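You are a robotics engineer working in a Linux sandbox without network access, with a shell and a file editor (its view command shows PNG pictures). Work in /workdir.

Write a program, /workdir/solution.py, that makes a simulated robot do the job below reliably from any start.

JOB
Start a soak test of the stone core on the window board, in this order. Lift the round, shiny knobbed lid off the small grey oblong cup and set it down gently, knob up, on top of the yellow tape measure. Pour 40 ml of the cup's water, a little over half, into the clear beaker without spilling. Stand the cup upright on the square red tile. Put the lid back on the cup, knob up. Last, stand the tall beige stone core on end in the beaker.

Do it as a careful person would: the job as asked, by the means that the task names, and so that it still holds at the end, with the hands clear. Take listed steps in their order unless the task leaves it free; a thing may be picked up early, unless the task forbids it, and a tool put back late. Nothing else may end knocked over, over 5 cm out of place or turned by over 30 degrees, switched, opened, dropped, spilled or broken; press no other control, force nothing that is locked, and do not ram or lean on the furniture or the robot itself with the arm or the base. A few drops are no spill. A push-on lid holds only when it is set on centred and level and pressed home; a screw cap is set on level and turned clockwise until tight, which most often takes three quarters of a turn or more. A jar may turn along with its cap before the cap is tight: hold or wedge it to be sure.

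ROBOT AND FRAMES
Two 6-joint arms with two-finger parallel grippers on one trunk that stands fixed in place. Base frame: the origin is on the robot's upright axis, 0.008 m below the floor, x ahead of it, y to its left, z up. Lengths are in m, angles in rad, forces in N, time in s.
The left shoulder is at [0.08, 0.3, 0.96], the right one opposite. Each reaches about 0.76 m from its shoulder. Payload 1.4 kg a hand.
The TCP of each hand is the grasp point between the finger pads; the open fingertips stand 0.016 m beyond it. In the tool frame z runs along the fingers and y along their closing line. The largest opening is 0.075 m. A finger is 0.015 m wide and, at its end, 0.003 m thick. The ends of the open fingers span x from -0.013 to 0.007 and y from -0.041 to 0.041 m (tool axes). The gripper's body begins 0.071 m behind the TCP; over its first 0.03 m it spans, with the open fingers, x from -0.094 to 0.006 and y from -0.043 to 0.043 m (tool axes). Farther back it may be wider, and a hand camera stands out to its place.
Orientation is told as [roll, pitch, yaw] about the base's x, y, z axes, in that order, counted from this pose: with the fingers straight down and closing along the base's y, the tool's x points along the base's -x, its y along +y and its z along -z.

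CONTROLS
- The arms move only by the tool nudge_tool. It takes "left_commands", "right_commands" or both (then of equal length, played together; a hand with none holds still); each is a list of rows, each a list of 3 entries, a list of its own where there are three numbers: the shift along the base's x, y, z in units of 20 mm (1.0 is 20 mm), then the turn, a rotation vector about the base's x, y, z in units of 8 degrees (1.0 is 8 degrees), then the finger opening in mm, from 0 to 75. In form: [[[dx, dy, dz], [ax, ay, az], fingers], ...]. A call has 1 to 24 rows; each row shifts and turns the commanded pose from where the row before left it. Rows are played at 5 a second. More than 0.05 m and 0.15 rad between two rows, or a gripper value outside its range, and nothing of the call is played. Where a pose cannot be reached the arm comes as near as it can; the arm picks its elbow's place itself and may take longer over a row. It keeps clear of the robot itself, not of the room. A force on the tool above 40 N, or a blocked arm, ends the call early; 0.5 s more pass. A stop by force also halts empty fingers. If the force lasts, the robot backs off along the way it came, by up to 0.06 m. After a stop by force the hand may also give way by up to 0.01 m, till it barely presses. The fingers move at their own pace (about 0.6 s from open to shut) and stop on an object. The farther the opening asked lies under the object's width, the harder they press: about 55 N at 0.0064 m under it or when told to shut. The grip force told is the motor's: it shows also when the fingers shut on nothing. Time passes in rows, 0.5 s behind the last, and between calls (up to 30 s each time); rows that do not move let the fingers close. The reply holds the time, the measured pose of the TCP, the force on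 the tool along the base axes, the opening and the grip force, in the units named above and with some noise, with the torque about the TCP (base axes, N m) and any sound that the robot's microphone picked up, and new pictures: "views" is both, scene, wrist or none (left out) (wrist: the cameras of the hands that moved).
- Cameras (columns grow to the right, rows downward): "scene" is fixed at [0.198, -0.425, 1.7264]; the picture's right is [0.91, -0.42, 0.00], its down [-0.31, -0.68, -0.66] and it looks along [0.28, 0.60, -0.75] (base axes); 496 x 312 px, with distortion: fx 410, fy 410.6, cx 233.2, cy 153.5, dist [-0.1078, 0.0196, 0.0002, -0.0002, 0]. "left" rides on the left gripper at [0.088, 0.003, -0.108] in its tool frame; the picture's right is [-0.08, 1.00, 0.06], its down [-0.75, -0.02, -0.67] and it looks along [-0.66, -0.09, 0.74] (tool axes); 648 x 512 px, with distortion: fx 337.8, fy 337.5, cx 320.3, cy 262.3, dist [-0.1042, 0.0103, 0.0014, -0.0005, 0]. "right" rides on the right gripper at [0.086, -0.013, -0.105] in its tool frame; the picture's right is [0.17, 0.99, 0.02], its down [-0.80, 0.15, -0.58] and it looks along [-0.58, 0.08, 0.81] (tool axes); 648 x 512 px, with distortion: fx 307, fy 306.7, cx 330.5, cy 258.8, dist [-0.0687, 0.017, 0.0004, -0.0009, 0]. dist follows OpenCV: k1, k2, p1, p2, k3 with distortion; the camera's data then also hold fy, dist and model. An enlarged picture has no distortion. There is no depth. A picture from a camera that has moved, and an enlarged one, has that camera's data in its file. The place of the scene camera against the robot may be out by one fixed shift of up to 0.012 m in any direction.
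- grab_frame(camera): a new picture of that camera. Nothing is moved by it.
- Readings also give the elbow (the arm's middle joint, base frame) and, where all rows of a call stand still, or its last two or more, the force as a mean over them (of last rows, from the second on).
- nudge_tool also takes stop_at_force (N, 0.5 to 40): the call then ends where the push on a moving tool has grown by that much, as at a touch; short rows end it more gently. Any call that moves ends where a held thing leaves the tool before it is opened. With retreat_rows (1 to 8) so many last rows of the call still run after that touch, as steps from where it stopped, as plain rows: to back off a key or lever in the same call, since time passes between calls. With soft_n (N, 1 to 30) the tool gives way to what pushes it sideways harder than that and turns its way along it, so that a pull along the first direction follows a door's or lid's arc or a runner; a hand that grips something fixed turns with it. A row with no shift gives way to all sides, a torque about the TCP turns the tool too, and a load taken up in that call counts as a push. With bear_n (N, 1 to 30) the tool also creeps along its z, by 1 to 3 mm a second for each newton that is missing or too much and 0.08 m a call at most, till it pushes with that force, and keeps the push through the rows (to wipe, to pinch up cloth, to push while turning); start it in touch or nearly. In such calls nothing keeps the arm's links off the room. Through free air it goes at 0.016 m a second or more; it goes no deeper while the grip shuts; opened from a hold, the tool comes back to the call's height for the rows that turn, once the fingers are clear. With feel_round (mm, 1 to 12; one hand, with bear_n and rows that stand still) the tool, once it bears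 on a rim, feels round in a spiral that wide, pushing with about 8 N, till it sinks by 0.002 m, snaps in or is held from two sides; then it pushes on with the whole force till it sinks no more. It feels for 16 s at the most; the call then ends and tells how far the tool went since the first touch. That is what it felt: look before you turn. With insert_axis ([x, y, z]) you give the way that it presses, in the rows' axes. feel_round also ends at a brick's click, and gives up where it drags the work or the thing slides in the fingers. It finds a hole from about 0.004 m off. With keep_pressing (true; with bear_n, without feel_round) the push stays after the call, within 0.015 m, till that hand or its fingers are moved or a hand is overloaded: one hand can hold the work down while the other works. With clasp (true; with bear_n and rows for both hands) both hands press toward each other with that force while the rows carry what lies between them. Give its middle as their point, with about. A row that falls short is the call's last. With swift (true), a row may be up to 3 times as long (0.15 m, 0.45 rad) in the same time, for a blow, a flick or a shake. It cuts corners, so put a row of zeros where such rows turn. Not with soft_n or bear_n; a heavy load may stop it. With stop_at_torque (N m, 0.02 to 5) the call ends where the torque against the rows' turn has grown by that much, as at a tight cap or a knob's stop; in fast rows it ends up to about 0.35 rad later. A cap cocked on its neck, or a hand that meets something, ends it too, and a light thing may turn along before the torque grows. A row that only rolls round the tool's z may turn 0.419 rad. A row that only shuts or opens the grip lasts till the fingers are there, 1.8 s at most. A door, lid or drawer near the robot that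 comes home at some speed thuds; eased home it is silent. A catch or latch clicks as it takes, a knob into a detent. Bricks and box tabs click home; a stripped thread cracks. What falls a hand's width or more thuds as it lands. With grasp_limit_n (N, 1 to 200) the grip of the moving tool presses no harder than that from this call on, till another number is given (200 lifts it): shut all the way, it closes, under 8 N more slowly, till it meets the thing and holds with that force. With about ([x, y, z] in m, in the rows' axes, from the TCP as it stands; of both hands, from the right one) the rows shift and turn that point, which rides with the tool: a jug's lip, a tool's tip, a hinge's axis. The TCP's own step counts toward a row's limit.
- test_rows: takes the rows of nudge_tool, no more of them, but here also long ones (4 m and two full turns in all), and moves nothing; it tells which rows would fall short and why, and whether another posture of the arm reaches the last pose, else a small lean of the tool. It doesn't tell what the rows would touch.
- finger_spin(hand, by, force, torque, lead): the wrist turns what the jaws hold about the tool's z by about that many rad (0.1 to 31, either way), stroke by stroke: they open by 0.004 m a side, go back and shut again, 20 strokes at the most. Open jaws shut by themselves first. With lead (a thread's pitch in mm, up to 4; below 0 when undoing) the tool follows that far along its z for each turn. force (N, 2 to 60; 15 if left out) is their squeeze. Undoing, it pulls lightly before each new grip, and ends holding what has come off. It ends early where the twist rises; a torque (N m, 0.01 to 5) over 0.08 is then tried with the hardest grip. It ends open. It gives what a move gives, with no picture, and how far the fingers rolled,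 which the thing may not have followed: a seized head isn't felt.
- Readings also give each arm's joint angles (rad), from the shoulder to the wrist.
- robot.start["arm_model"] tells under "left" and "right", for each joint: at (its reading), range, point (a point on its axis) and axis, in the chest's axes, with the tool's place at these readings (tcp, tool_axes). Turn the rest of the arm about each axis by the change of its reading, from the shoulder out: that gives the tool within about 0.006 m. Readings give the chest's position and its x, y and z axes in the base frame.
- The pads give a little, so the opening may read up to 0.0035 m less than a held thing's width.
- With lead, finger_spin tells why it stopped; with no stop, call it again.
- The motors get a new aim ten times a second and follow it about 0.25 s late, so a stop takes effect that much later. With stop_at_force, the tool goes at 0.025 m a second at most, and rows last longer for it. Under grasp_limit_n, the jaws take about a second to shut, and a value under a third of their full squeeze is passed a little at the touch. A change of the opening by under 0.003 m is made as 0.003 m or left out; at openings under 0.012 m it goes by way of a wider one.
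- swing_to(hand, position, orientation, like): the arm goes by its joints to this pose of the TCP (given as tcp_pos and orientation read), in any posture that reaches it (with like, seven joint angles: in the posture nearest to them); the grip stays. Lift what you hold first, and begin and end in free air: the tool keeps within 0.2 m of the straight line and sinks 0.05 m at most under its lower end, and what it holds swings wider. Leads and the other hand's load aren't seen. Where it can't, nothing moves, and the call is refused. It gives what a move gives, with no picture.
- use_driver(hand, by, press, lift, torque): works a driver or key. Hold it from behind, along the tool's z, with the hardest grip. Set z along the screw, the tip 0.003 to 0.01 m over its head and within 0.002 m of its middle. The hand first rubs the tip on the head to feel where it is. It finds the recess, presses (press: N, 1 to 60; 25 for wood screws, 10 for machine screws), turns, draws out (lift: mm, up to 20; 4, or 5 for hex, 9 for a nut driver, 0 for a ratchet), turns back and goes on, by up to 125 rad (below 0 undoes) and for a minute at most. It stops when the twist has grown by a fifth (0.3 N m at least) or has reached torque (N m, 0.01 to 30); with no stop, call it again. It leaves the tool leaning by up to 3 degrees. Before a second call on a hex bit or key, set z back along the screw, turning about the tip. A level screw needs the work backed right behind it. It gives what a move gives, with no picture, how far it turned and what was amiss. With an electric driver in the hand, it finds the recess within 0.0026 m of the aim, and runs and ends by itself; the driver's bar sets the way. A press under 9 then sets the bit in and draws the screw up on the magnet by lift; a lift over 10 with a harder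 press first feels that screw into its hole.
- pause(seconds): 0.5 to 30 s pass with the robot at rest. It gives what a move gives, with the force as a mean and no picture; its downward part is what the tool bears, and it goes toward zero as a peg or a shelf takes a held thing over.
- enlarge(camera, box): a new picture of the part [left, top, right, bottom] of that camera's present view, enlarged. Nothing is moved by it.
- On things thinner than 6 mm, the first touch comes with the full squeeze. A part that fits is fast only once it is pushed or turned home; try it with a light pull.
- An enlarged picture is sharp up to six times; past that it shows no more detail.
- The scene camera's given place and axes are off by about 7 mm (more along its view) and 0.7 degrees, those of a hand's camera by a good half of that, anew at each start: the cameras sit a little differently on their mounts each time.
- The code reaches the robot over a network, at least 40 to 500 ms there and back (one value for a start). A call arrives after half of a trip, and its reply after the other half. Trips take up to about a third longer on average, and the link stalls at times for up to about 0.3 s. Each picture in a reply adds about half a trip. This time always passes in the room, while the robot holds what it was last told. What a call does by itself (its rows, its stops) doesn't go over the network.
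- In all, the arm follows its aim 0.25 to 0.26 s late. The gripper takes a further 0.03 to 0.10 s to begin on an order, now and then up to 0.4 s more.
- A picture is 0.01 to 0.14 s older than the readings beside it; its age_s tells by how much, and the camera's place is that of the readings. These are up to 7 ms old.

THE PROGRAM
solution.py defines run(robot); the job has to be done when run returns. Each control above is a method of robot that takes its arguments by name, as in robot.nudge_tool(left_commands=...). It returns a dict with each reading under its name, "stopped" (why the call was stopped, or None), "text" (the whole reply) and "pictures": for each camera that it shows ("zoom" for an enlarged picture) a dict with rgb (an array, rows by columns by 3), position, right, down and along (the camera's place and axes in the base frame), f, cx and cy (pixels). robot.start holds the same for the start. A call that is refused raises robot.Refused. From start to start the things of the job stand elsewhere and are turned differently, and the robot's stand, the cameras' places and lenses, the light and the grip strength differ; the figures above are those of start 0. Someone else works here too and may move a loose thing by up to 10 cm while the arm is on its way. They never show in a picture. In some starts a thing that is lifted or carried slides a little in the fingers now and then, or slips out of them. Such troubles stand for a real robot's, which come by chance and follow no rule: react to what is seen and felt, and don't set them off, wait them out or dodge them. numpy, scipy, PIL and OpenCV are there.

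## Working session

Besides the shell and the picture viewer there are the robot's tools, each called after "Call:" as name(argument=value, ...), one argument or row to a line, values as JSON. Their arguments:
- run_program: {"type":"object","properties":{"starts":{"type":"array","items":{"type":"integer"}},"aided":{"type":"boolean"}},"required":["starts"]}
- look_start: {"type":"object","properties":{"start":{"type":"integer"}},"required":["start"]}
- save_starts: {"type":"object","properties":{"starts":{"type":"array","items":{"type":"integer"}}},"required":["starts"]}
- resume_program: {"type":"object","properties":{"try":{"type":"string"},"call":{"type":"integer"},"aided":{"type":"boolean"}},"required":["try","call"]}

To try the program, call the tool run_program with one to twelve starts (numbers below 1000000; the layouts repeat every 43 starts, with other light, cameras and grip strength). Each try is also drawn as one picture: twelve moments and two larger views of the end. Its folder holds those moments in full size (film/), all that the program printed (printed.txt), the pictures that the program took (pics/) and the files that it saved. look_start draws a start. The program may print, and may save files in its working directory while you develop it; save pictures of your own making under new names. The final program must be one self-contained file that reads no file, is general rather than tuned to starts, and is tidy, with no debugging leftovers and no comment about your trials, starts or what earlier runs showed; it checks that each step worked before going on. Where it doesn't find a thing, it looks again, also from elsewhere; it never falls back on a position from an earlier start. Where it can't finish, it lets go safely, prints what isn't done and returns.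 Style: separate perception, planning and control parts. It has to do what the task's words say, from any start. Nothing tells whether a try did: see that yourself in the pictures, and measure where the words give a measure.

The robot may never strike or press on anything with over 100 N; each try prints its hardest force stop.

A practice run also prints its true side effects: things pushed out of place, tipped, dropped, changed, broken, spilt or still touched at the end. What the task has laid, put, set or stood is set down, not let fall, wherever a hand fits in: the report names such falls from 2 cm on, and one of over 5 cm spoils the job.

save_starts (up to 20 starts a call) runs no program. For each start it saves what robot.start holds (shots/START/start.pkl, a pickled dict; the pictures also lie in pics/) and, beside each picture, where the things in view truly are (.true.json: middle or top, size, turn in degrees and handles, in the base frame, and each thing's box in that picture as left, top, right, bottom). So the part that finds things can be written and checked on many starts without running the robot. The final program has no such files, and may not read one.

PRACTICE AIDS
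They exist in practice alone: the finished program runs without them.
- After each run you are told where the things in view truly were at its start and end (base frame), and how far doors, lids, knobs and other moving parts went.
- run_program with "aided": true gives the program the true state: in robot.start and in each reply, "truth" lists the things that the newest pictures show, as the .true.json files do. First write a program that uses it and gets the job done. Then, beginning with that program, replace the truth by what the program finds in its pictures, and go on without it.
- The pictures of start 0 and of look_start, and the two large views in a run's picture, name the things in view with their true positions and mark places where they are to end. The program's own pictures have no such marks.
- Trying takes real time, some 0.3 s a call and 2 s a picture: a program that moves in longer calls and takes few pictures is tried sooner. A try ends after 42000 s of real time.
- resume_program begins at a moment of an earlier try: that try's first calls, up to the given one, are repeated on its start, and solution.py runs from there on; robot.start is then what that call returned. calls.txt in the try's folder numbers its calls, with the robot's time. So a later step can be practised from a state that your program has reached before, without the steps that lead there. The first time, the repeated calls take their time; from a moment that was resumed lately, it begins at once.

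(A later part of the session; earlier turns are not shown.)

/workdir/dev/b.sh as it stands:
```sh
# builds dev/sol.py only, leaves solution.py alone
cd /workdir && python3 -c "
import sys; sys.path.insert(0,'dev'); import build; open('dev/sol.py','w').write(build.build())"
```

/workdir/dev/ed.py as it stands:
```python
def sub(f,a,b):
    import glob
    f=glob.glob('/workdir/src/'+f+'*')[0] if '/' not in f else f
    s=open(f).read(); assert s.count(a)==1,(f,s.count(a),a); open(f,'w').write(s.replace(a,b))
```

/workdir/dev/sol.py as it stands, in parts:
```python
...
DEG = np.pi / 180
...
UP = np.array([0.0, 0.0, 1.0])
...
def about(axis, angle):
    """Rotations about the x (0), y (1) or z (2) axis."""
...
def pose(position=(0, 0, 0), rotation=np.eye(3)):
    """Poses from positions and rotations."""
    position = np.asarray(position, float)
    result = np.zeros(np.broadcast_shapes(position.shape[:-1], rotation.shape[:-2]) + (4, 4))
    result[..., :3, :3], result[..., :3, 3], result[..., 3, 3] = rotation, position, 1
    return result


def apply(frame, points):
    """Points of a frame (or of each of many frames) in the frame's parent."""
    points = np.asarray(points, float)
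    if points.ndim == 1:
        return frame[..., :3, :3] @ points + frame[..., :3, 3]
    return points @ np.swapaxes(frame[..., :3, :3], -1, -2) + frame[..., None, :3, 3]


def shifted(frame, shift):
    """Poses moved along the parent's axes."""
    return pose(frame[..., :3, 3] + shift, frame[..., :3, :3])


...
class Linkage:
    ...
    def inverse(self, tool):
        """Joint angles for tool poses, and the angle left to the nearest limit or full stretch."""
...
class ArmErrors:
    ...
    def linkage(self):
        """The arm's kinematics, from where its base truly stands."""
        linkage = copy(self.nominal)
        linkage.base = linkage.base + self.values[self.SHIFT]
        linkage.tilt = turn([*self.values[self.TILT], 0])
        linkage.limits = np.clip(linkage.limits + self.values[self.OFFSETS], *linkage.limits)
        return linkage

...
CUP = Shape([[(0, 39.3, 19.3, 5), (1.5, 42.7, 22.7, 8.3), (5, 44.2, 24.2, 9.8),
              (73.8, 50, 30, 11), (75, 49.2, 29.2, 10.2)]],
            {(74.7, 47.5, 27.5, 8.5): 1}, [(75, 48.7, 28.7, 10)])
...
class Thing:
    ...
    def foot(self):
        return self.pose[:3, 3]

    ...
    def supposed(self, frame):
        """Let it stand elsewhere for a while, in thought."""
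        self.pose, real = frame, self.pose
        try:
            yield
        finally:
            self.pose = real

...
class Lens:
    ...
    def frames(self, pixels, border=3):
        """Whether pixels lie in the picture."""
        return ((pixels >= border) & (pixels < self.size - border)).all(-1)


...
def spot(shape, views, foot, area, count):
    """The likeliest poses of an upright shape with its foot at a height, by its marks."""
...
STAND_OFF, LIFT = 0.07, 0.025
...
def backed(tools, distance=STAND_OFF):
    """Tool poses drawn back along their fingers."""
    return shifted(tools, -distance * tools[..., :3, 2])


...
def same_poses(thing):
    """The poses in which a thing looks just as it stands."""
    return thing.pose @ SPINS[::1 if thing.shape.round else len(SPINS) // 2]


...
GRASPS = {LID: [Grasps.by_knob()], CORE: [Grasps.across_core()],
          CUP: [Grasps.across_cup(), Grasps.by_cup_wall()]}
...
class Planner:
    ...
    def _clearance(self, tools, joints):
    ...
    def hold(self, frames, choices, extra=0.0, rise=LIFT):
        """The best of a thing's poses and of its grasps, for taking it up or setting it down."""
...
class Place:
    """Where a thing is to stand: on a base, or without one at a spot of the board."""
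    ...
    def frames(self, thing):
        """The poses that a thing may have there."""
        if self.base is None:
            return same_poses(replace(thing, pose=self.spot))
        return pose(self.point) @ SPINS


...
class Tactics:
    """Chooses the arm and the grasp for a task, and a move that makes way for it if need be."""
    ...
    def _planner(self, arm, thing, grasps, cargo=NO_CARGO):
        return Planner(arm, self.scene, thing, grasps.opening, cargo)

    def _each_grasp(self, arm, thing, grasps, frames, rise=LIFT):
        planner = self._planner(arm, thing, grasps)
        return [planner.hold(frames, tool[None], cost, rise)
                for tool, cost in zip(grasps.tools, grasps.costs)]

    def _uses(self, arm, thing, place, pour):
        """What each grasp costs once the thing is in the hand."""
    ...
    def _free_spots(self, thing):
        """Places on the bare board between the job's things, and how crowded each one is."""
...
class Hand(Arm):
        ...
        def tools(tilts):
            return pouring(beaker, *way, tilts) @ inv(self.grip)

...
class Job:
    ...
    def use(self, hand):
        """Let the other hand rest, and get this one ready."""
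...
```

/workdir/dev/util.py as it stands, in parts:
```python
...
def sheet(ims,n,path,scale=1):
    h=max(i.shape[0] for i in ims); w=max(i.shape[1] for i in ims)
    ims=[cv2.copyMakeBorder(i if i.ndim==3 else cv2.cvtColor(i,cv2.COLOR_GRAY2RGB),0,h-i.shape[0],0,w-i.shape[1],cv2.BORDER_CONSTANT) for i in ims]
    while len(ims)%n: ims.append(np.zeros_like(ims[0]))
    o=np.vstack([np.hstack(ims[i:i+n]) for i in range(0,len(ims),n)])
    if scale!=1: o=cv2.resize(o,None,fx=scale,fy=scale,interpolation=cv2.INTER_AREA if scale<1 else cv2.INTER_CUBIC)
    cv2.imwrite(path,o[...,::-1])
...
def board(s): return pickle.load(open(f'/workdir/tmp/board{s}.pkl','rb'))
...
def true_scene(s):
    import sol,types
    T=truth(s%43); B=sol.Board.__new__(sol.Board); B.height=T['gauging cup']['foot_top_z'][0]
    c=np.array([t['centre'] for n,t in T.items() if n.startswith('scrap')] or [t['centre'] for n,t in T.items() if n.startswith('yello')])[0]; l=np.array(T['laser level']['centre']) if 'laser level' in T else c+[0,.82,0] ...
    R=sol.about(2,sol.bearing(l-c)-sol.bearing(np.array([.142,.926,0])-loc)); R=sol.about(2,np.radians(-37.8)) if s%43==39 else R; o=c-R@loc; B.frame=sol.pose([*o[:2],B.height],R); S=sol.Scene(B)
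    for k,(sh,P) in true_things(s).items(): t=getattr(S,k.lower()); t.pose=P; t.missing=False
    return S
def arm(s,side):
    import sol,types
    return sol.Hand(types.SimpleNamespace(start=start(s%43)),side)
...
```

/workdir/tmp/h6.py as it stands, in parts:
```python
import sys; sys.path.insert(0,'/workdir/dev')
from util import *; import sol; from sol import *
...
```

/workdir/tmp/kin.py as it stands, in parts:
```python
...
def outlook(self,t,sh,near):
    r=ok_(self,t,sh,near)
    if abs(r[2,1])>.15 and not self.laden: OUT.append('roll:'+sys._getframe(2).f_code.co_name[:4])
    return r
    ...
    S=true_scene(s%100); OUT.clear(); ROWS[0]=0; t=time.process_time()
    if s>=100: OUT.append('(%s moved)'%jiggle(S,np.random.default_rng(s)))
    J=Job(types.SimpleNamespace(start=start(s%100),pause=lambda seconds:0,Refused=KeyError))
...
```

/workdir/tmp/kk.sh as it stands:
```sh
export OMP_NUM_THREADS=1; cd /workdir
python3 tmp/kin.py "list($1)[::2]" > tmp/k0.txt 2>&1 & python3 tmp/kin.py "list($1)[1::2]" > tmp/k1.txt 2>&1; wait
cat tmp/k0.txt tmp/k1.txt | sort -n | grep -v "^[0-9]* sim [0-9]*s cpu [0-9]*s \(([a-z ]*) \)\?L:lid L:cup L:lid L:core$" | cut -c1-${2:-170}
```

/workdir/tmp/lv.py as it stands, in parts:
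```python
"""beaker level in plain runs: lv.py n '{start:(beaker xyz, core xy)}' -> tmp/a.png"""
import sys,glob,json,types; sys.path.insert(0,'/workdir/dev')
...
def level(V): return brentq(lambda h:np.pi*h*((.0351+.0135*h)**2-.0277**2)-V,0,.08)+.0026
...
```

View /workdir/tmp/b.png

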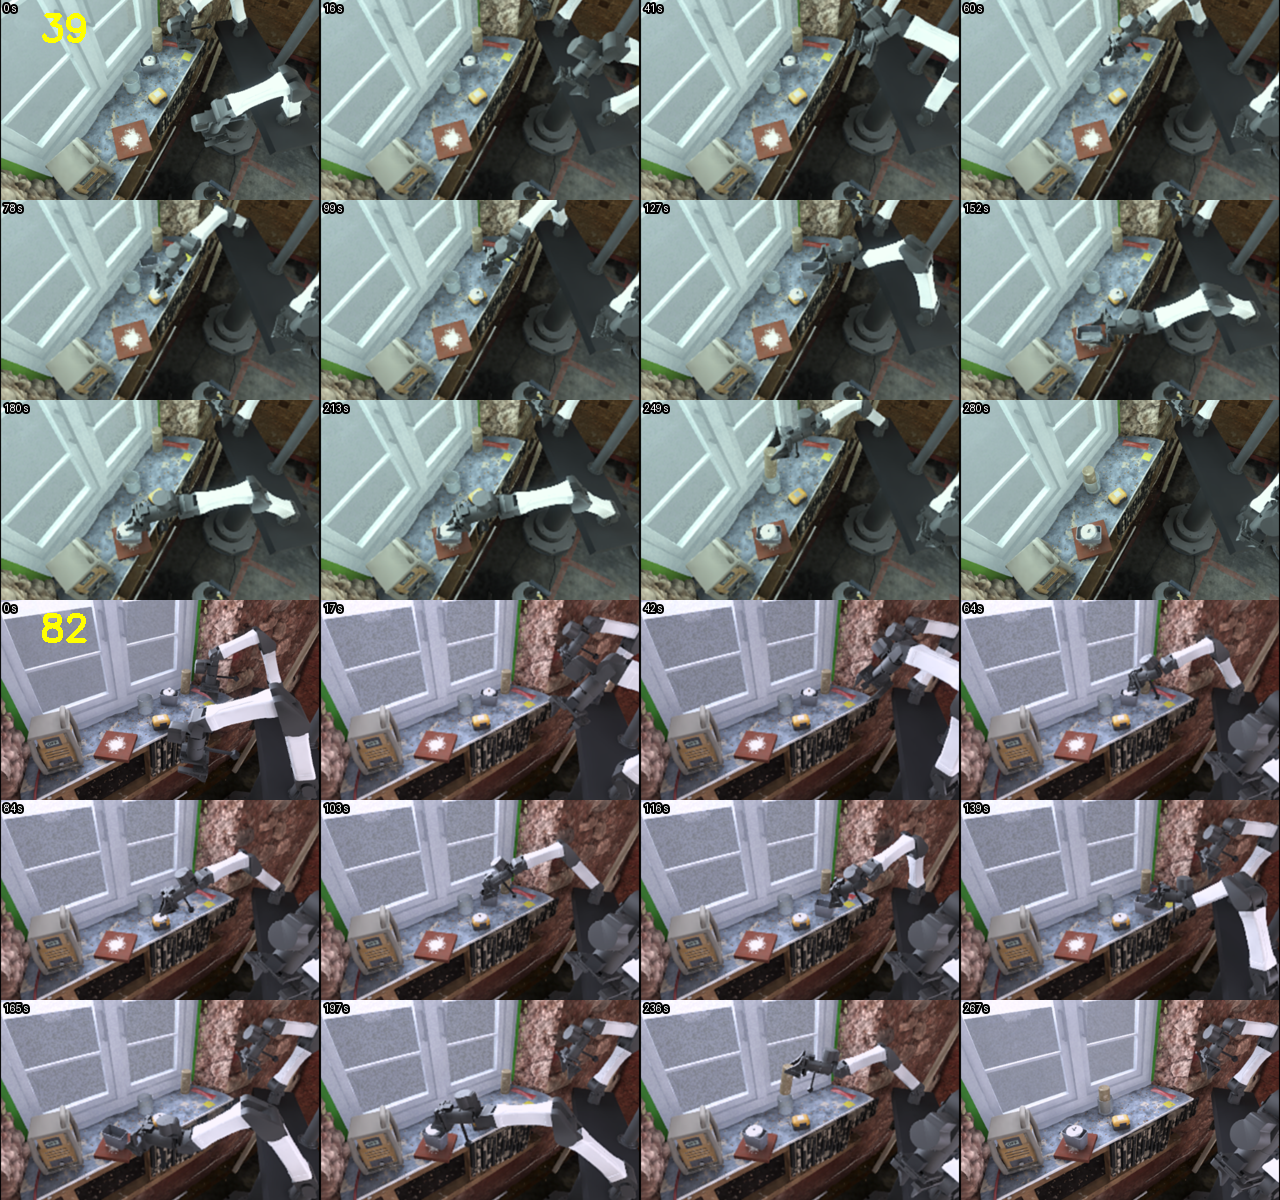

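```bash
cd /workdir && sed -n '108,140p;186,216p' runs/035_start39/trace.txt | cut -c1-190; sed -n '/move right core/,$p' runs/035_start125/trace.txt | cut -c1-170 | head -56
```

```text
[77 115s] >> left take cup cpu 22
[78 120s]    mv l 19 at [446 -42 936] err [ 0.4 -0.6  2. ] [-0.6 -0.2  0.1] open 75.0
[79 120s]      align False [0. 0. 0.] [0. 0. 0.]
[79 120s]    look +lid 70/75 [ 7.9  0.8 -0.3] +cup 100/90 [ 1.3 -0.6 -0.8] +tape 84/65 [11.9 -0.8  0.3] +core 100/90 [ 0.9 -0.3 -0.3] +beak 48/78 [ 0.  -0.3 -0.4] ?tile 63/71 [-2.7  7.8 -1.3
[79 120s]      vs truth lid [-5 -9  4] cup [-7 -8  4] tape [ -5 -11   5] core [-8 -8  4] beak [-6 -9  4]
[80 122s]    mv l 8 at [514 -49 925] err [-0.4 -0.3  2.5] [-0.5 -0.3 -0.3] open 75.0
[81 122s]      align False [0. 0. 0.] [0. 0. 0.]
[81 122s]    look +lid 64/66 [ 3.1  1.8 -0.2] +cup 100/97 [ 0.   0.1 -0.8] +tape 84/62 [4.2 5.5 1. ] +core 89/90 [ 0.5 -1.1  0.2] +beak 44/81 [4.6 0.3 0.7]
[81 122s]      vs truth lid [-5 -8  4] cup [-7 -8  4] tape [-6 -7  6] core [-8 -8  5] beak [-6 -9  5]
[82 123s]    mv l 1 at [514 -49 924] err [0.9 0.9 0.1] [0.1 0.1 0.2] open 75.0
[83 124s]    mv l 1 at [514 -49 924] err [0.9 0.6 0.8] [0.  0.  0.1] open 59.1
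[84 125s]    mv l 1 at [514 -49 924] err [1.3 1.5 0.5] [0.4 0.  0.2] open 59.1
[85 127s]    mv l 5 at [514 -49 949] err [ 1.8  1.2 -3. ] [0.4 0.  0.2] open 59.1
[86 127s]      align False [0. 0. 0.] [0. 0. 0.]
[86 127s]    look H:cup 95/98 [-1.2 -0.1  0.7][ 0.2 -1.1 -0. ] +lid 71/76 [ 0.6  0.7 -0.1] +tape 81/76 [5.9 1.7 2.5] +core 81/93 [0.2 0.  0.7] +beak 76/78 [1.  0.  0.6]
[86 127s]      vs truth lid [-5 -7  5] tape [-6 -8  8] core [-8 -8  5] beak [-6 -9  5] cup [-6 -8  4] tilt 0.3/0
[87 130s]    mv l 10 at [ 514  -49 1036] err [ 0.7  1.6 -5.3] [0.9 0.4 0.1] open 59.1
[88 130s]      align False [0. 0. 0.] [0. 0. 0.]
[88 130s]    look H:cup 94/98 [-1.6 -0.2  1.1][ 0.1 -1.7 -0.1] +core 42/98 [-1.4  1.9  0.3] +beak 61/76 [2.9 0.5 0.6]
[88 130s]      vs truth core [-8 -8  5] beak [-5 -8  5] cup [-6 -7  5] tilt 0.9/1
[88 130s] == dry pour [-70.  240.   40.1] 7.995694610546436
[88 130s] >> left inspect beaker cpu 23
[89 132s]    mv l 7 at [574 -60 979] err [-0.8  0.6  2.9] [-0.4 -0.1  0.1] open 59.1
[90 132s]      align False [0. 0. 0.] [0. 0. 0.]
[90 132s]    look H:cup 94/95 [-1.  -0.1  0.5][-0.  -0.9  0.2] .lid 20/87 [-6.7 -0.  -0. ] +core 100/96 [-0.  -0.7 -0.7] +beak 100/88 [-2.   0.6 -0. ]
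[90 132s]      vs truth core [-8 -8  4] beak [-5 -8  4] cup [-7 -6  4] tilt 14.7/15
[91 136s]    mv l 12 at [ 682    2 1025] err [-0.3  1.6  1.5] [0.  0.  0.2] open 59.1
[92 136s]      align False [0. 0. 0.] [0. 0. 0.]
[92 136s]    look H:cup 96/97 [-2.1 -0.2  1.6][ 0.3 -2.1 -0. ] +beak 59/78 [-0.2  0.  -0.4]
[92 136s]      vs truth beak [-6 -8  4] cup [-6 -7  4] tilt 0.1/0
[92 136s] >> left put cpu 24
[92 136s] !! TROUBLE in put the hand has no room to set the cup down
[92 136s] >> left back_off cpu 24
[118 173s]    look H:lid 100/72 [-0.3 -0.   1. ][0.  0.  0.1] +cup 31/97 [-5.  -1.3  0.3] +tape 95/63 [ 0.2  0.3 -0.1] .beak 29/64 [-0.5  2.2  0.7] .tile 24/92 [14.8  2.   0.2]
[118 173s]      vs truth cup [-5 -9  4] tape [ -1 -10   5] lid [-4 -8  6] tilt 0.2/0
[119 174s]    mv l 5 at [620  70 995] err [-0.1  0.3 -7.8] [0.2 0.5 0. ] open 19.2
[120 174s]      align False [0. 0. 0.] [0. 0. 0.]
[120 174s]    look H:lid 97/56 [-0.8 -0.3  1.9][0.2 0.3 0.1] .cup 27/97 [-11.7  -4.    0.6] +tape 62/80 [-2.3  1.9 -0.4] +beak 36/90 [0.7 0.8 0.8]
[120 174s]      vs truth tape [-4 -8  5] beak [-6 -8  5] lid [-4 -8  6] tilt 0.8/1
[120 174s] >> left put cpu 29
[120 174s] >> left inspect cup cpu 29
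[121 178s]    mv l 7 at [670 154 973] err [-0.2  0.5  2.3] [-0.  -0.5  0.1] open 19.2
[122 178s]    look H:lid 100/81 [-0.  -0.   0.6][0.1 0.  0.1] +cup 100/91 [ 0.9  1.2 -0.1] +tape 47/87 [-5.3  2.9 -0.5] +beak 38/91 [-1.6  1.3  0.2] +tile 44/94 [ 0.1 -0.5  0.1]
[122 178s]      vs truth cup [-5 -8  4] tape [-9 -5  5] beak [-6 -8  4] tile [-5 -9  4] lid [-4 -8  5] tilt 9.7/10
[123 180s]    mv l 9 at [ 764  247 1005] err [ 1.  -0.9  7.6] [-0.2 -1.1 -0. ] open 19.2
[124 182s]    mv l 4 at [764 247 987] err [-1.  -0.3  2.4] [-0.1 -0.2 -0. ] open 19.2
[125 182s]      align False [0. 0. 0.] [0. 0. 0.]
[125 182s]    look H:lid 99/55 [ 0.3 -0.2  1.8][ 0.4 -9.1 -0.6] H:lid 100/66 [-3.8 -0.5  7.2][  0.  -11.1  -0.7] +cup 57/97 [-0.8 -0.8 -0.4]
[125 182s]      vs truth cup [-6 -9  4] lid [-3 -8  4] tilt 0.2/0
[126 183s]    mv l 1 at [763 247 986] err [-0.1  0.3  0.4] [ 0.1 -0.1 -0.1] open 19.2
[127 185s]    mv l 5 at [763 247 976] err [0.7 0.2 3.8] [ 0.1 -0.3 -0. ] open 19.2
[127 185s] >> left let_go cpu 30
[128 186s]    mv l 1 at [763 247 976] err [1.2 0.3 3.9] [ 0.  -0.7 -0. ] open 19.2
[129 187s]    mv l 1 at [763 247 976] err [ 1.2 -0.2  4.5] [ 0.  -0.7 -0. ] open 33.3
[130 190s]    mv l 11 at [695 247 994] err [ 0.1 -0.9 -7.6] [ 0.4  0.8 -0.1] open 33.3
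[130 190s] >> left inspect lid cpu 30
[131 190s]      align False [0. 0. 0.] [0. 0. 0.]
[131 190s]    look +lid 65/53 [0.5 3.5 0.1] +cup 72/98 [ 1.3 -0.7  0.6] +tile 33/81 [2.1 0.1 1.2]
[131 190s]      vs truth lid [-4 -5  4] cup [ -5 -10   5] tile [-5 -9  4]
[131 190s] !! TROUBLE in put the lid doesn't stand well in its place
[131 190s] >> left back_off cpu 32
[132 195s]    mv l 8 at [ 628  247 1012] err [ 0.7 -0.7 -4.7] [ 0.4  0.5 -0.1] open 33.3
[132 195s] == move left lid to cup pitch 75 cost 7.1
[132 195s] >> left take lid cpu 32
[128 181s] == move right core to beaker pitch 80 cost 7.8
[129 187s]    mv l 17 at [ 229  430 1060] err [-0.5 -1.3  2.9] [-0.1 -0.2 -0. ] open 32.7
[129 187s] >> right take core cpu 31
[130 191s]    mv r 13 at [ 512 -220  988] err [-1.   1.8  1.1] [ 0.1 -0.2  0.1] open 69.9
[131 191s]      align False [0. 0. 0.] [0. 0. 0.]
[131 191s]    look +core 71/97 [-0.4 -0.2 -0.1]
[131 191s]      vs truth core [-10  -7   5]
[132 193s]    mv r 8 at [ 564 -265  978] err [-0.4 -0.5  0.8] [ 0.3 -0.1 -0.1] open 69.9
[133 193s]      align False [0. 0. 0.] [0. 0. 0.]
[133 193s]    look +core 69/97 [-0.9  0.9 -0.6]
[133 193s]      vs truth core [-10  -6   5]
[134 194s]    mv r 1 at [ 563 -264  977] err [ 0.1 -0.3  1.9] [-0.3 -0.1 -0.1] open 69.9
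[135 195s]    mv r 1 at [ 563 -264  977] err [ 0.3 -0.3  2.2] [-0.2 -0.2  0. ] open 55.5
[136 197s]    mv r 4 at [ 563 -264  977] err [-0.8  0.4  1.1] [-0.7 -0.3 -0.1] open 55.5
[137 198s]    mv r 5 at [ 563 -264 1002] err [-0.2  0.6 -4.2] [-1.   0.7 -0.1] open 55.5
[138 198s]      align False [0. 0. 0.] [0. 0. 0.]
[138 198s]    look H:core 69/97 [ 0.3  0.2 -1.3][-0.   0.2  0.2]
[138 198s]      vs truth core [-12  -6   4] tilt 1.2/1
[139 201s]    mv r 10 at [ 563 -264 1089] err [-1.   0.2 -6.9] [-0.7  1.2 -0. ] open 54.9
[140 201s]      align False [0. 0. 0.] [0. 0. 0.]
[140 201s]    look H:core 68/97 [ 0.9  0.  -1.6][-0.  -0.5  0.1]
[140 201s]      vs truth core [-12  -7   5] tilt 1.3/1
[140 201s] >> right put cpu 31
[140 201s] >> right inspect beaker cpu 31
[141 204s]    mv r 11 at [ 628 -141 1005] err [-0.6  0.5 -2.7] [-0.2  0.5  0.2] open 54.9
[142 204s]      align False [0. 0. 0.] [0. 0. 0.]
[142 204s]    look H:core 68/97 [ 0.1  0.  -0. ][-0. -0.  0.] +cup 31/90 [-11.1 -12.3  -1.5] +beak 67/87 [-1.8 -0.5 -1.3] .tile 26/93 [-7.5 -6.8 -0.1]
[142 204s]      vs truth cup [-5 -9  5] beak [-8 -9  3] core [-10  -7   4] tilt 15.4/15
[143 208s]    mv r 15 at [ 717  -35 1091] err [-1.2  1.8 -7.4] [-0.7  1.2  0.3] open 54.9
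[144 209s]    mv r 3 at [ 719  -34 1086] err [-1.8  1.1 -5.7] [-0.7  1.   0.4] open 54.9
[145 209s]      align False [0. 0. 0.] [0. 0. 0.]
[145 209s]    look H:core 68/97 [-0.   0.   0.1][-0.4 -0.1 -0. ]
[145 209s]      vs truth core [ -8 -10   3] tilt 7.9/8
[146 210s]    mv r 1 at [ 719  -34 1086] err [ 0.1  0.4 -4.1] [-0.1  0.5 -0. ] open 54.9
[147 211s]    mv r 1 at [ 719  -34 1086] err [0.6 0.1 6. ] [ 0.3 -0.8 -0.1] open 54.9
[148 212s]    mv r 1 at [ 719  -34 1086] err [-0.9  1.1 -6.7] [-0.5  1.1  0.4] open 54.9
[149 212s]    mv r 1 at [ 719  -34 1086] err [ 0.1 -0.1 -5. ] [-0.2  0.3 -0.2] open 54.9
[150 213s]    mv r 1 at [ 719  -34 1086] err [ 0.1 -0.4 -2.6] [-0.3  0.4 -0. ] open 54.9
[151 215s]    mv r 6 at [ 727  -31 1047] err [-0.6  0.7 -1.9] [-0.4  0.7  0.3] open 54.9
[152 215s]      align False [0. 0. 0.] [0. 0. 0.]
[152 215s]    look H:core 68/97 [ 0.  0. -0.][-0.3  0.  -0. ] .cup 23/90 [-8.5 -7.5 -0.7]
[152 215s]      vs truth core [-8 -9  4] tilt 3.8/4
[153 216s]    mv r 1 at [ 727  -31 1047] err [-0.3  1.2 -1.2] [-0.2  0.   0.1] open 54.9
[154 218s]    mv r 7 at [736 -27 990] err [-0.4  0.6  1.4] [-0.2  0.  -0.1] open 54.9
[155 218s]      align False [0. 0. 0.] [0. 0. 0.]
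[155 218s]    look H:core 68/95 [ 0.1  0.  -0.2][-0.  0.  0.] +lid 48/83 [ 3.7  6.  -0.2] +cup 32/91 [ 4.2  7.4 -0.3] +beak 32/98 [1.5 1.7 0.4] .tile 27/94 [-1.1 -1.7 -0.
[155 218s]      vs truth lid [-5 -9  4] cup [-5 -9  5] beak [-8 -9  3] core [-8 -8  5] tilt 0.2/0
[156 220s]    mv r 5 at [736 -27 979] err [1.3 1.2 4.2] [ 0.2 -1.1 -0.2] open 54.9
[156 220s] >> right let_go cpu 32
[157 221s]    mv r 4 at [736 -27 979] err [2.2 1.5 6.4] [ 0.3 -1.2 -0.1] open 54.9
[158 222s]    mv r 1 at [736 -27 979] err [2.8 1.4 9.3] [ 0.3 -1.3 -0.2] open 69.9
[159 225s]    mv r 13 at [671 -51 991] err [ 1.8  0.8 -8.3] [-0.5  0.5 -0. ] open 69.9
[159 225s] >> right inspect core cpu 32
[160 228s]    mv r 7 at [ 612  -76 1012] err [0.4 1.  2.7] [ 0.1 -0.3  0.2] open 69.9
[161 228s]    look +lid 91/57 [-2.8 -2.  -0.4] +cup 52/79 [-0.3  1.2 -0.2] +tape 100/85 [ 1.1 -2.  -0.2] +core 100/95 [1.1 1.6 0.2] +beak 74/88 [ 1.8  2.1 -0.2] +tile 62/
[161 228s]      vs truth lid [-6 -9  4] cup [-5 -8  4] tape [-8 -7  5] core [-7 -6  4] beak [-7 -7  4] tile [-6 -8  4]
```

```bash
cd /workdir && python3 - <<'E'
import sys; sys.path.insert(0,'dev')
from ed import sub
sub('50','''    """Tool poses drawn back along their fingers."""
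    return shifted(tools, -distance * tools[..., :3, 2])
''','''    """Tool poses drawn back along their fingers, and a little up where these lie level."""
    return shifted(tools, -distance * np.minimum(tools[..., :3, 2], [1, 1, -0.4]))
''')
s=open('tmp/kin.py').read()
s=s.replace("    if s>=100: OUT","""    if s>=10000:
        O=true_scene(s//100%100)
        for a,b in zip(S.things,O.things): a.pose=S.board.frame@inv(O.board.frame)@b.pose
        far=lambda t:[norm((t.foot-[.08,y,0])[:2]) for y in (.3,-.3)]
        if max(min(far(t)) for t in S.things)>.74: continue
        OUT.append('(b %.2f %.2f t %.2f)'%(*far(S.beaker),far(S.tile)[0]))
    elif s>=100: OUT""")
s=s.replace("if abs(r[2,1])>.15 and","if len(sys.argv)>2 and abs(r[2,1])>.15 and")
open('tmp/kin.py','w').write(s)
E
bash dev/b.sh
bash tmp/kk.sh "[10000+100*i+(i*k+k)%43 for k in (3,7,11) for i in range(43)]+[10039+100*i for i in range(43)]" 230 > tmp/k2.txt; grep -c . tmp/k2.txt; grep "Trouble\|limit\|Error" tmp/k2.txt
```

```text
Still running in the background as job /tmp/bash_jobs.1000/550e541a68f2 (pid 14611).
```

```bash
cd /workdir && cat /tmp/bash_jobs.1000/550e541a68f2/stdout; cat tmp/k0.txt tmp/k1.txt | wc -l
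```

```text
155
10239 sim 123s cpu 52s (b 0.72 0.73 t 0.71) L:lid Trouble: no hand can bring the cup to its place Trouble: no hand can bring the cup to its place Trouble: no hand can bring the cup to its place Trouble: no hand can bring the cup t
10312 sim 146s cpu 57s (b 0.49 0.63 t 0.53) R:lid Trouble: no hand can bring the cup to its place Trouble: no hand can bring the cup to its place Trouble: no hand can bring the cup to its place Trouble: no hand can bring the cup t
10328 sim 110s cpu 47s (b 0.54 0.78 t 0.61) L:lid Trouble: no hand can bring the cup to its place Trouble: no hand can bring the cup to its place Trouble: no hand can bring the cup to its place Trouble: no hand can bring the cup t
10739 sim 118s cpu 54s (b 0.74 0.72 t 0.71) R:lid Trouble: no hand can bring the cup to its place Trouble: no hand can bring the cup to its place Trouble: no hand can bring the cup to its place Trouble: no hand can bring the cup t
10939 sim 208s cpu 64s (b 0.73 0.69 t 0.74) R:lid R:cup L:cup Trouble: no hand can bring the lid to its place Trouble: no hand can bring the lid to its place Trouble: no hand can bring the lid to its place Trouble: no hand can bri
11239 sim 197s cpu 11s (b 0.74 0.72 t 0.72) L:lid L:cup L:lid R:core Trouble: the cup isn't where it was
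11239 sim 197s cpu 12s (b 0.74 0.72 t 0.72) L:lid L:cup L:lid R:core Trouble: the cup isn't where it was
11439 sim 103s cpu 53s (b 0.71 0.71 t 0.70) L:lid Trouble: no hand can bring the cup to its place Trouble: no hand can bring the cup to its place Trouble: no hand can bring the cup to its place Trouble: no hand can bring the cup t
11740 sim 222s cpu 13s (b 0.55 0.75 t 0.57) L:lid R:cup L:cup L:lid L:core Trouble: the cup isn't where it was
11939 sim 112s cpu 49s (b 0.69 0.64 t 0.74) L:lid Trouble: no hand can bring the cup to its place Trouble: no hand can bring the cup to its place Trouble: no hand can bring the cup to its place Trouble: no hand can bring the cup t
12039 sim 240s cpu 14s (b 0.66 0.71 t 0.71) L:lid R:cup L:cup L:lid R:core Trouble: the cup isn't where it was
12329 sim 312s cpu 15s (b 0.53 0.70 t 0.60) L:lid R:cup* L:cup Trouble: the tile isn't where it was Trouble: the tile can't be found L:cup Trouble: the tile isn't where it was L:lid R:core
12639 sim 173s cpu 49s (b 0.72 0.74 t 0.71) R:lid L:core Trouble: no hand can bring the cup to its place Trouble: no hand can bring the cup to its place Trouble: no hand can bring the cup to its place Trouble: no hand can bring th
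12639 sim 173s cpu 55s (b 0.72 0.74 t 0.71) R:lid L:core Trouble: no hand can bring the cup to its place Trouble: no hand can bring the cup to its place Trouble: no hand can bring the cup to its place Trouble: no hand can bring th
13339 sim 132s cpu 52s (b 0.71 0.70 t 0.73) R:lid Trouble: no hand can bring the cup to its place Trouble: no hand can bring the cup to its place Trouble: no hand can bring the cup to its place Trouble: no hand can bring the cup t
13620 sim 155s cpu 63s (b 0.49 0.66 t 0.46) L:lid L:core Trouble: no hand can bring the cup to its place Trouble: no hand can bring the cup to its place Trouble: no hand can bring the cup to its place Trouble: no hand can bring th
13639 sim 122s cpu 50s (b 0.69 0.69 t 0.74) R:lid Trouble: no hand can bring the cup to its place Trouble: no hand can bring the cup to its place Trouble: no hand can bring the cup to its place Trouble: no hand can bring the cup t
13739 sim 134s cpu 49s (b 0.71 0.68 t 0.73) R:lid Trouble: no hand can bring the cup to its place Trouble: no hand can bring the cup to its place Trouble: no hand can bring the cup to its place Trouble: no hand can bring the cup t
14039 sim 121s cpu 50s (b 0.66 0.71 t 0.74) L:lid Trouble: no hand can bring the cup to its place Trouble: no hand can bring the cup to its place Trouble: no hand can bring the cup to its place Trouble: no hand can bring the cup t
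14140 sim 108s cpu 54s (b 0.49 0.70 t 0.55) L:lid Trouble: no hand can bring the cup to its place Trouble: no hand can bring the cup to its place Trouble: no hand can bring the cup to its place Trouble: no hand can bring the cup t
14200 sim 132s cpu 52s (b 0.50 0.67 t 0.48) L:lid Trouble: no hand can bring the cup to its place Trouble: no hand can bring the cup to its place Trouble: no hand can bring the cup to its place Trouble: no hand can bring the cup t
14200 sim 132s cpu 55s (b 0.50 0.67 t 0.48) L:lid Trouble: no hand can bring the cup to its place Trouble: no hand can bring the cup to its place Trouble: no hand can bring the cup to its place Trouble: no hand can bring the cup t
14200 sim 132s cpu 61s (b 0.50 0.67 t 0.48) L:lid Trouble: no hand can bring the cup to its place Trouble: no hand can bring the cup to its place Trouble: no hand can bring the cup to its place Trouble: no hand can bring the cup t
155
```

```bash
cd /workdir; cat >> dev/util.py <<'E'
def mixed(s):
    S=true_scene(s%100)
    if s>=10000:
        O=true_scene(s//100%100)
        for a,b in zip(S.things,O.things): a.pose=S.board.frame@np.linalg.inv(O.board.frame)@b.pose
    return S
E
cat > tmp/h8.py <<'E'
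import sys; sys.path.insert(0,'/workdir/dev')
from util import *; import sol; from sol import *
np.set_printoptions(precision=1,suppress=True,linewidth=200)
ims=[]
for s in eval(sys.argv[1]):
    S=mixed(s); arms=[arm(s%100,k) for k in ('left','right')]; T=Tactics(S,arms); S.lid.pose=pose(S.tape.top)
    im=np.full((400,500,3),255,np.uint8); px=lambda P:np.int32(np.c_[300-P[:,1]*500,400-P[:,0]*480])
    for t in S.things: cv2.polylines(im,[cv2.convexHull(px(apply(t.pose,t.shape.corners)))],True,(200,0,0) if t is S.cup else (0,0,0)); cv2.putText(im,t.name[:2],tuple(px(t.foot[None])[0]-[8,-3]),0,.4,(0,0,200))
    cv2.polylines(im,[px(apply(S.board.frame,np.array([[0,1,0],[0,0,0],[.06,.03,0],[.266,.124,0],[.266,1,0]])))],False,(0,150,0))
    for a in arms: cv2.circle(im,tuple(px(a.errors.linkage.base[None])[0]),6,(0,0,0))
    cv2.putText(im,str(s),(5,390),0,.7,(0,0,0)); ims.append(im)
    for away in (0,1):
      with S.core.supposed(shifted(S.core.pose,-UP*away)):
        for a in arms:
            o=[]
            for g in GRASPS[CUP]:
                pl=T._planner(a,S.cup,g); t=(same_poses(S.cup)[:,None]@g.tools).reshape(-1,4,4); P=np.stack([backed(t),backed(t,.035),t,shifted(t,UP*LIFT)],1)
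                j,sp=pl.linkage.inverse(P); sp=sp.min(1); room=pl._clearance(P,j).min(1); r=np.where(sp>.02,room.min(1),-1); k=r.argmax()
                o.append('reach %d best room %.0f o%d g%d'%((sp>.02).sum(),r[k]*1000,room[k].argmin(),k%len(g.tools)))
            print(s,'core away' if away else '',a.side,o)
sheet(ims,3,'tmp/a.png')
E
OMP_NUM_THREADS=1 python3 tmp/h8.py "[10312,10328,13620,14140,14200]"
```

```text
10312  left ['reach 0 best room -1000 o1 g0', 'reach 0 best room -1000 o8 g0']
10312  right ['reach 12 best room -16 o8 g41', 'reach 1 best room 7 o4 g11']
10312 core away left ['reach 0 best room -1000 o1 g0', 'reach 0 best room -1000 o4 g0']
10312 core away right ['reach 12 best room -13 o2 g40', 'reach 1 best room 7 o4 g11']
10328  left ['reach 0 best room -1000 o1 g0', 'reach 0 best room -1000 o8 g0']
10328  right ['reach 0 best room -1000 o1 g0', 'reach 0 best room -1000 o8 g0']
10328 core away left ['reach 0 best room -1000 o1 g0', 'reach 0 best room -1000 o4 g0']
10328 core away right ['reach 0 best room -1000 o1 g0', 'reach 0 best room -1000 o4 g0']
13620  left ['reach 0 best room -1000 o8 g0', 'reach 5 best room 24 o6 g1']
13620  right ['reach 26 best room -6 o1 g28', 'reach 5 best room -7 o8 g7']
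13620 core away left ['reach 0 best room -1000 o1 g0', 'reach 5 best room 40 o0 g11']
13620 core away right ['reach 26 best room -6 o1 g28', 'reach 5 best room 40 o2 g7']
14140  left ['reach 0 best room -1000 o4 g0', 'reach 1 best room 6 o4 g9']
14140  right ['reach 6 best room -24 o0 g47', 'reach 1 best room 40 o2 g11']
14140 core away left ['reach 0 best room -1000 o4 g0', 'reach 1 best room 6 o4 g9']
14140 core away right ['reach 6 best room -24 o0 g47', 'reach 1 best room 40 o2 g11']
14200  left ['reach 12 best room -31 o9 g38', 'reach 1 best room -3 o4 g9']
14200  right ['reach 0 best room -1000 o1 g0', 'reach 3 best room -3 o4 g9']
14200 core away left ['reach 12 best room -31 o9 g38', 'reach 1 best room -3 o4 g9']
14200 core away right ['reach 0 best room -1000 o1 g0', 'reach 3 best room 27 o1 g11']
```

View /workdir/tmp/a.png

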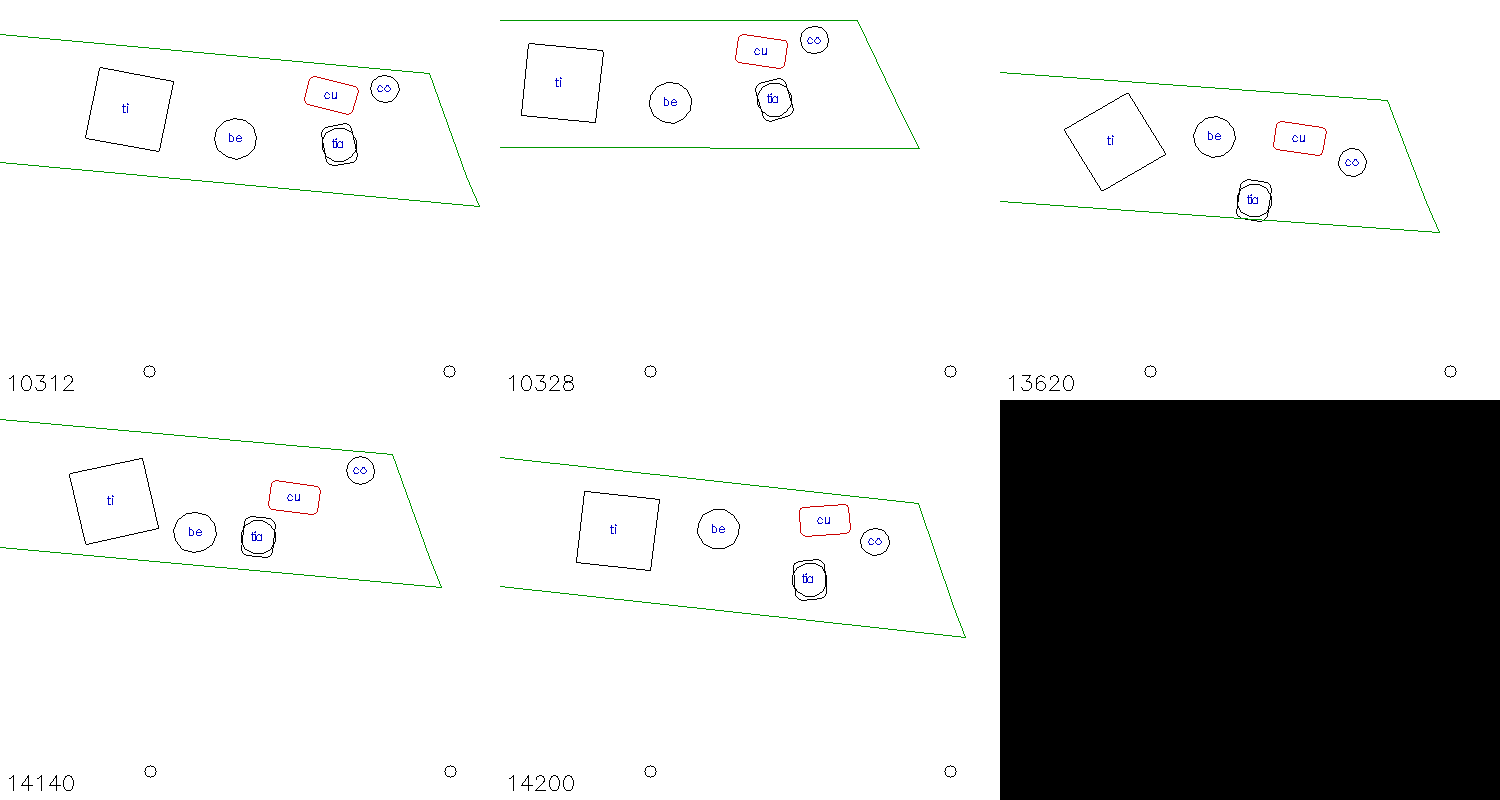

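```bash
cd /workdir && cat > tmp/h9.py <<'E'
import sys; sys.path.insert(0,'/workdir/dev')
from util import *; import sol; from sol import *
np.set_printoptions(precision=0,suppress=True,linewidth=200)
for s in eval(sys.argv[1]):
    S=mixed(s); arms=[arm(s%100,k) for k in ('left','right')]; T=Tactics(S,arms); S.lid.pose=pose(S.tape.top); cup=S.cup
    if s in(14200,13620): S.core.pose=shifted(S.core.pose,-UP)
    g0,g1=GRASPS[CUP]; use=T._uses(arms[0],cup,Place(S.tile),True); print(s,use.reshape(-1,6).min(1))
    takes={a:[h.cost for h in T._each_grasp(a,cup,g1,same_poses(cup))] for a in arms}
    for place,_ in T._free_spots(cup)[1::3]:
        o=[]
        for yaw in range(-90,90,15):
            P=Place(spot=place.spot@pose(rotation=about(2,yaw*DEG)))
            with cup.supposed(P.spot): later=T._planner(arms[0],cup,g0).hold(same_poses(cup),g0.tools,use).cost
            puts=[T._planner(a,cup,g1).hold(P.frames(cup),g1.tools,takes[a]).cost for a in arms]
            o.append(''.join(c if np.isfinite(x) else '.' for c,x in zip('Alr',[later,*puts])))
        print('  ',apply(inv(S.board.frame),place.point)[:2]*100,*o)
E
OMP_NUM_THREADS=1 python3 tmp/h9.py "[10312,13620,14140,14200]"
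```

```text
10312 [inf inf  5.  4.  3.  4.  5. inf]
   [17. 40.] ..r ... ... ... A.. A.. A.. A.. ... ... ... ..r
   [19. 56.] ... A.. A.. A.. A.. A.. ... ... ... ... ... ...
13620 [inf  8.  4.  3.  3.  4.  4. inf]
   [17. 29.] .lr .lr Alr A.r A.. A.. A.. Alr A.r ..r .lr .lr
   [13. 23.] Alr Alr Alr A.r A.. A.r Alr A.r A.r .lr .lr .lr
   [ 7. 23.] Alr Alr Alr Alr A.r A.r A.r A.r Alr .lr .lr Alr
   [19. 23.] ..r ..r A.r A.. A.. A.. A.r Alr .lr .lr .lr .lr
   [19. 35.] .lr .lr Al. A.. A.. A.. A.. Al. Al. ... ... .lr
   [ 7. 51.] Alr Al. Al. Al. Al. Al. Al. Al. Al. Al. Al. Alr
14140 [inf inf  7.  4.  3.  4.  4. 11.]
   [ 9. 23.] .lr .lr .lr A.r A.. A.. A.. A.. A.. ... .lr .lr
   [15. 27.] .lr .lr ..r ... A.. A.. A.. A.. ... ... ..r ..r
   [19. 31.] ... ... ... ... ... ... A.. ... ... ... ... ...
   [19. 37.] ... ... ... ... A.. ... ... A.. ... ... ... .l.
   [19. 43.] ... .l. ... ... ... A.. ... ... ... ... ... ...
   [19. 49.] ... ... A.. A.. ... ... ... ... ... ... .l. ...
14200 [inf inf  6.  4.  4.  4.  5. inf]
   [19. 25.] ..r ..r A.r A.. ... ... A.. A.. ... ... ..r ..r
   [19. 39.] ..r ... A.. A.. A.. A.. A.. ... ... ... ..r ..r
   [ 7. 45.] A.r A.r A.r A.. A.. A.. A.. A.. A.. ... ..r A.r
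   [ 7. 57.] A.. A.. A.. A.. A.. A.. A.. A.. A.. ... ... A..
```

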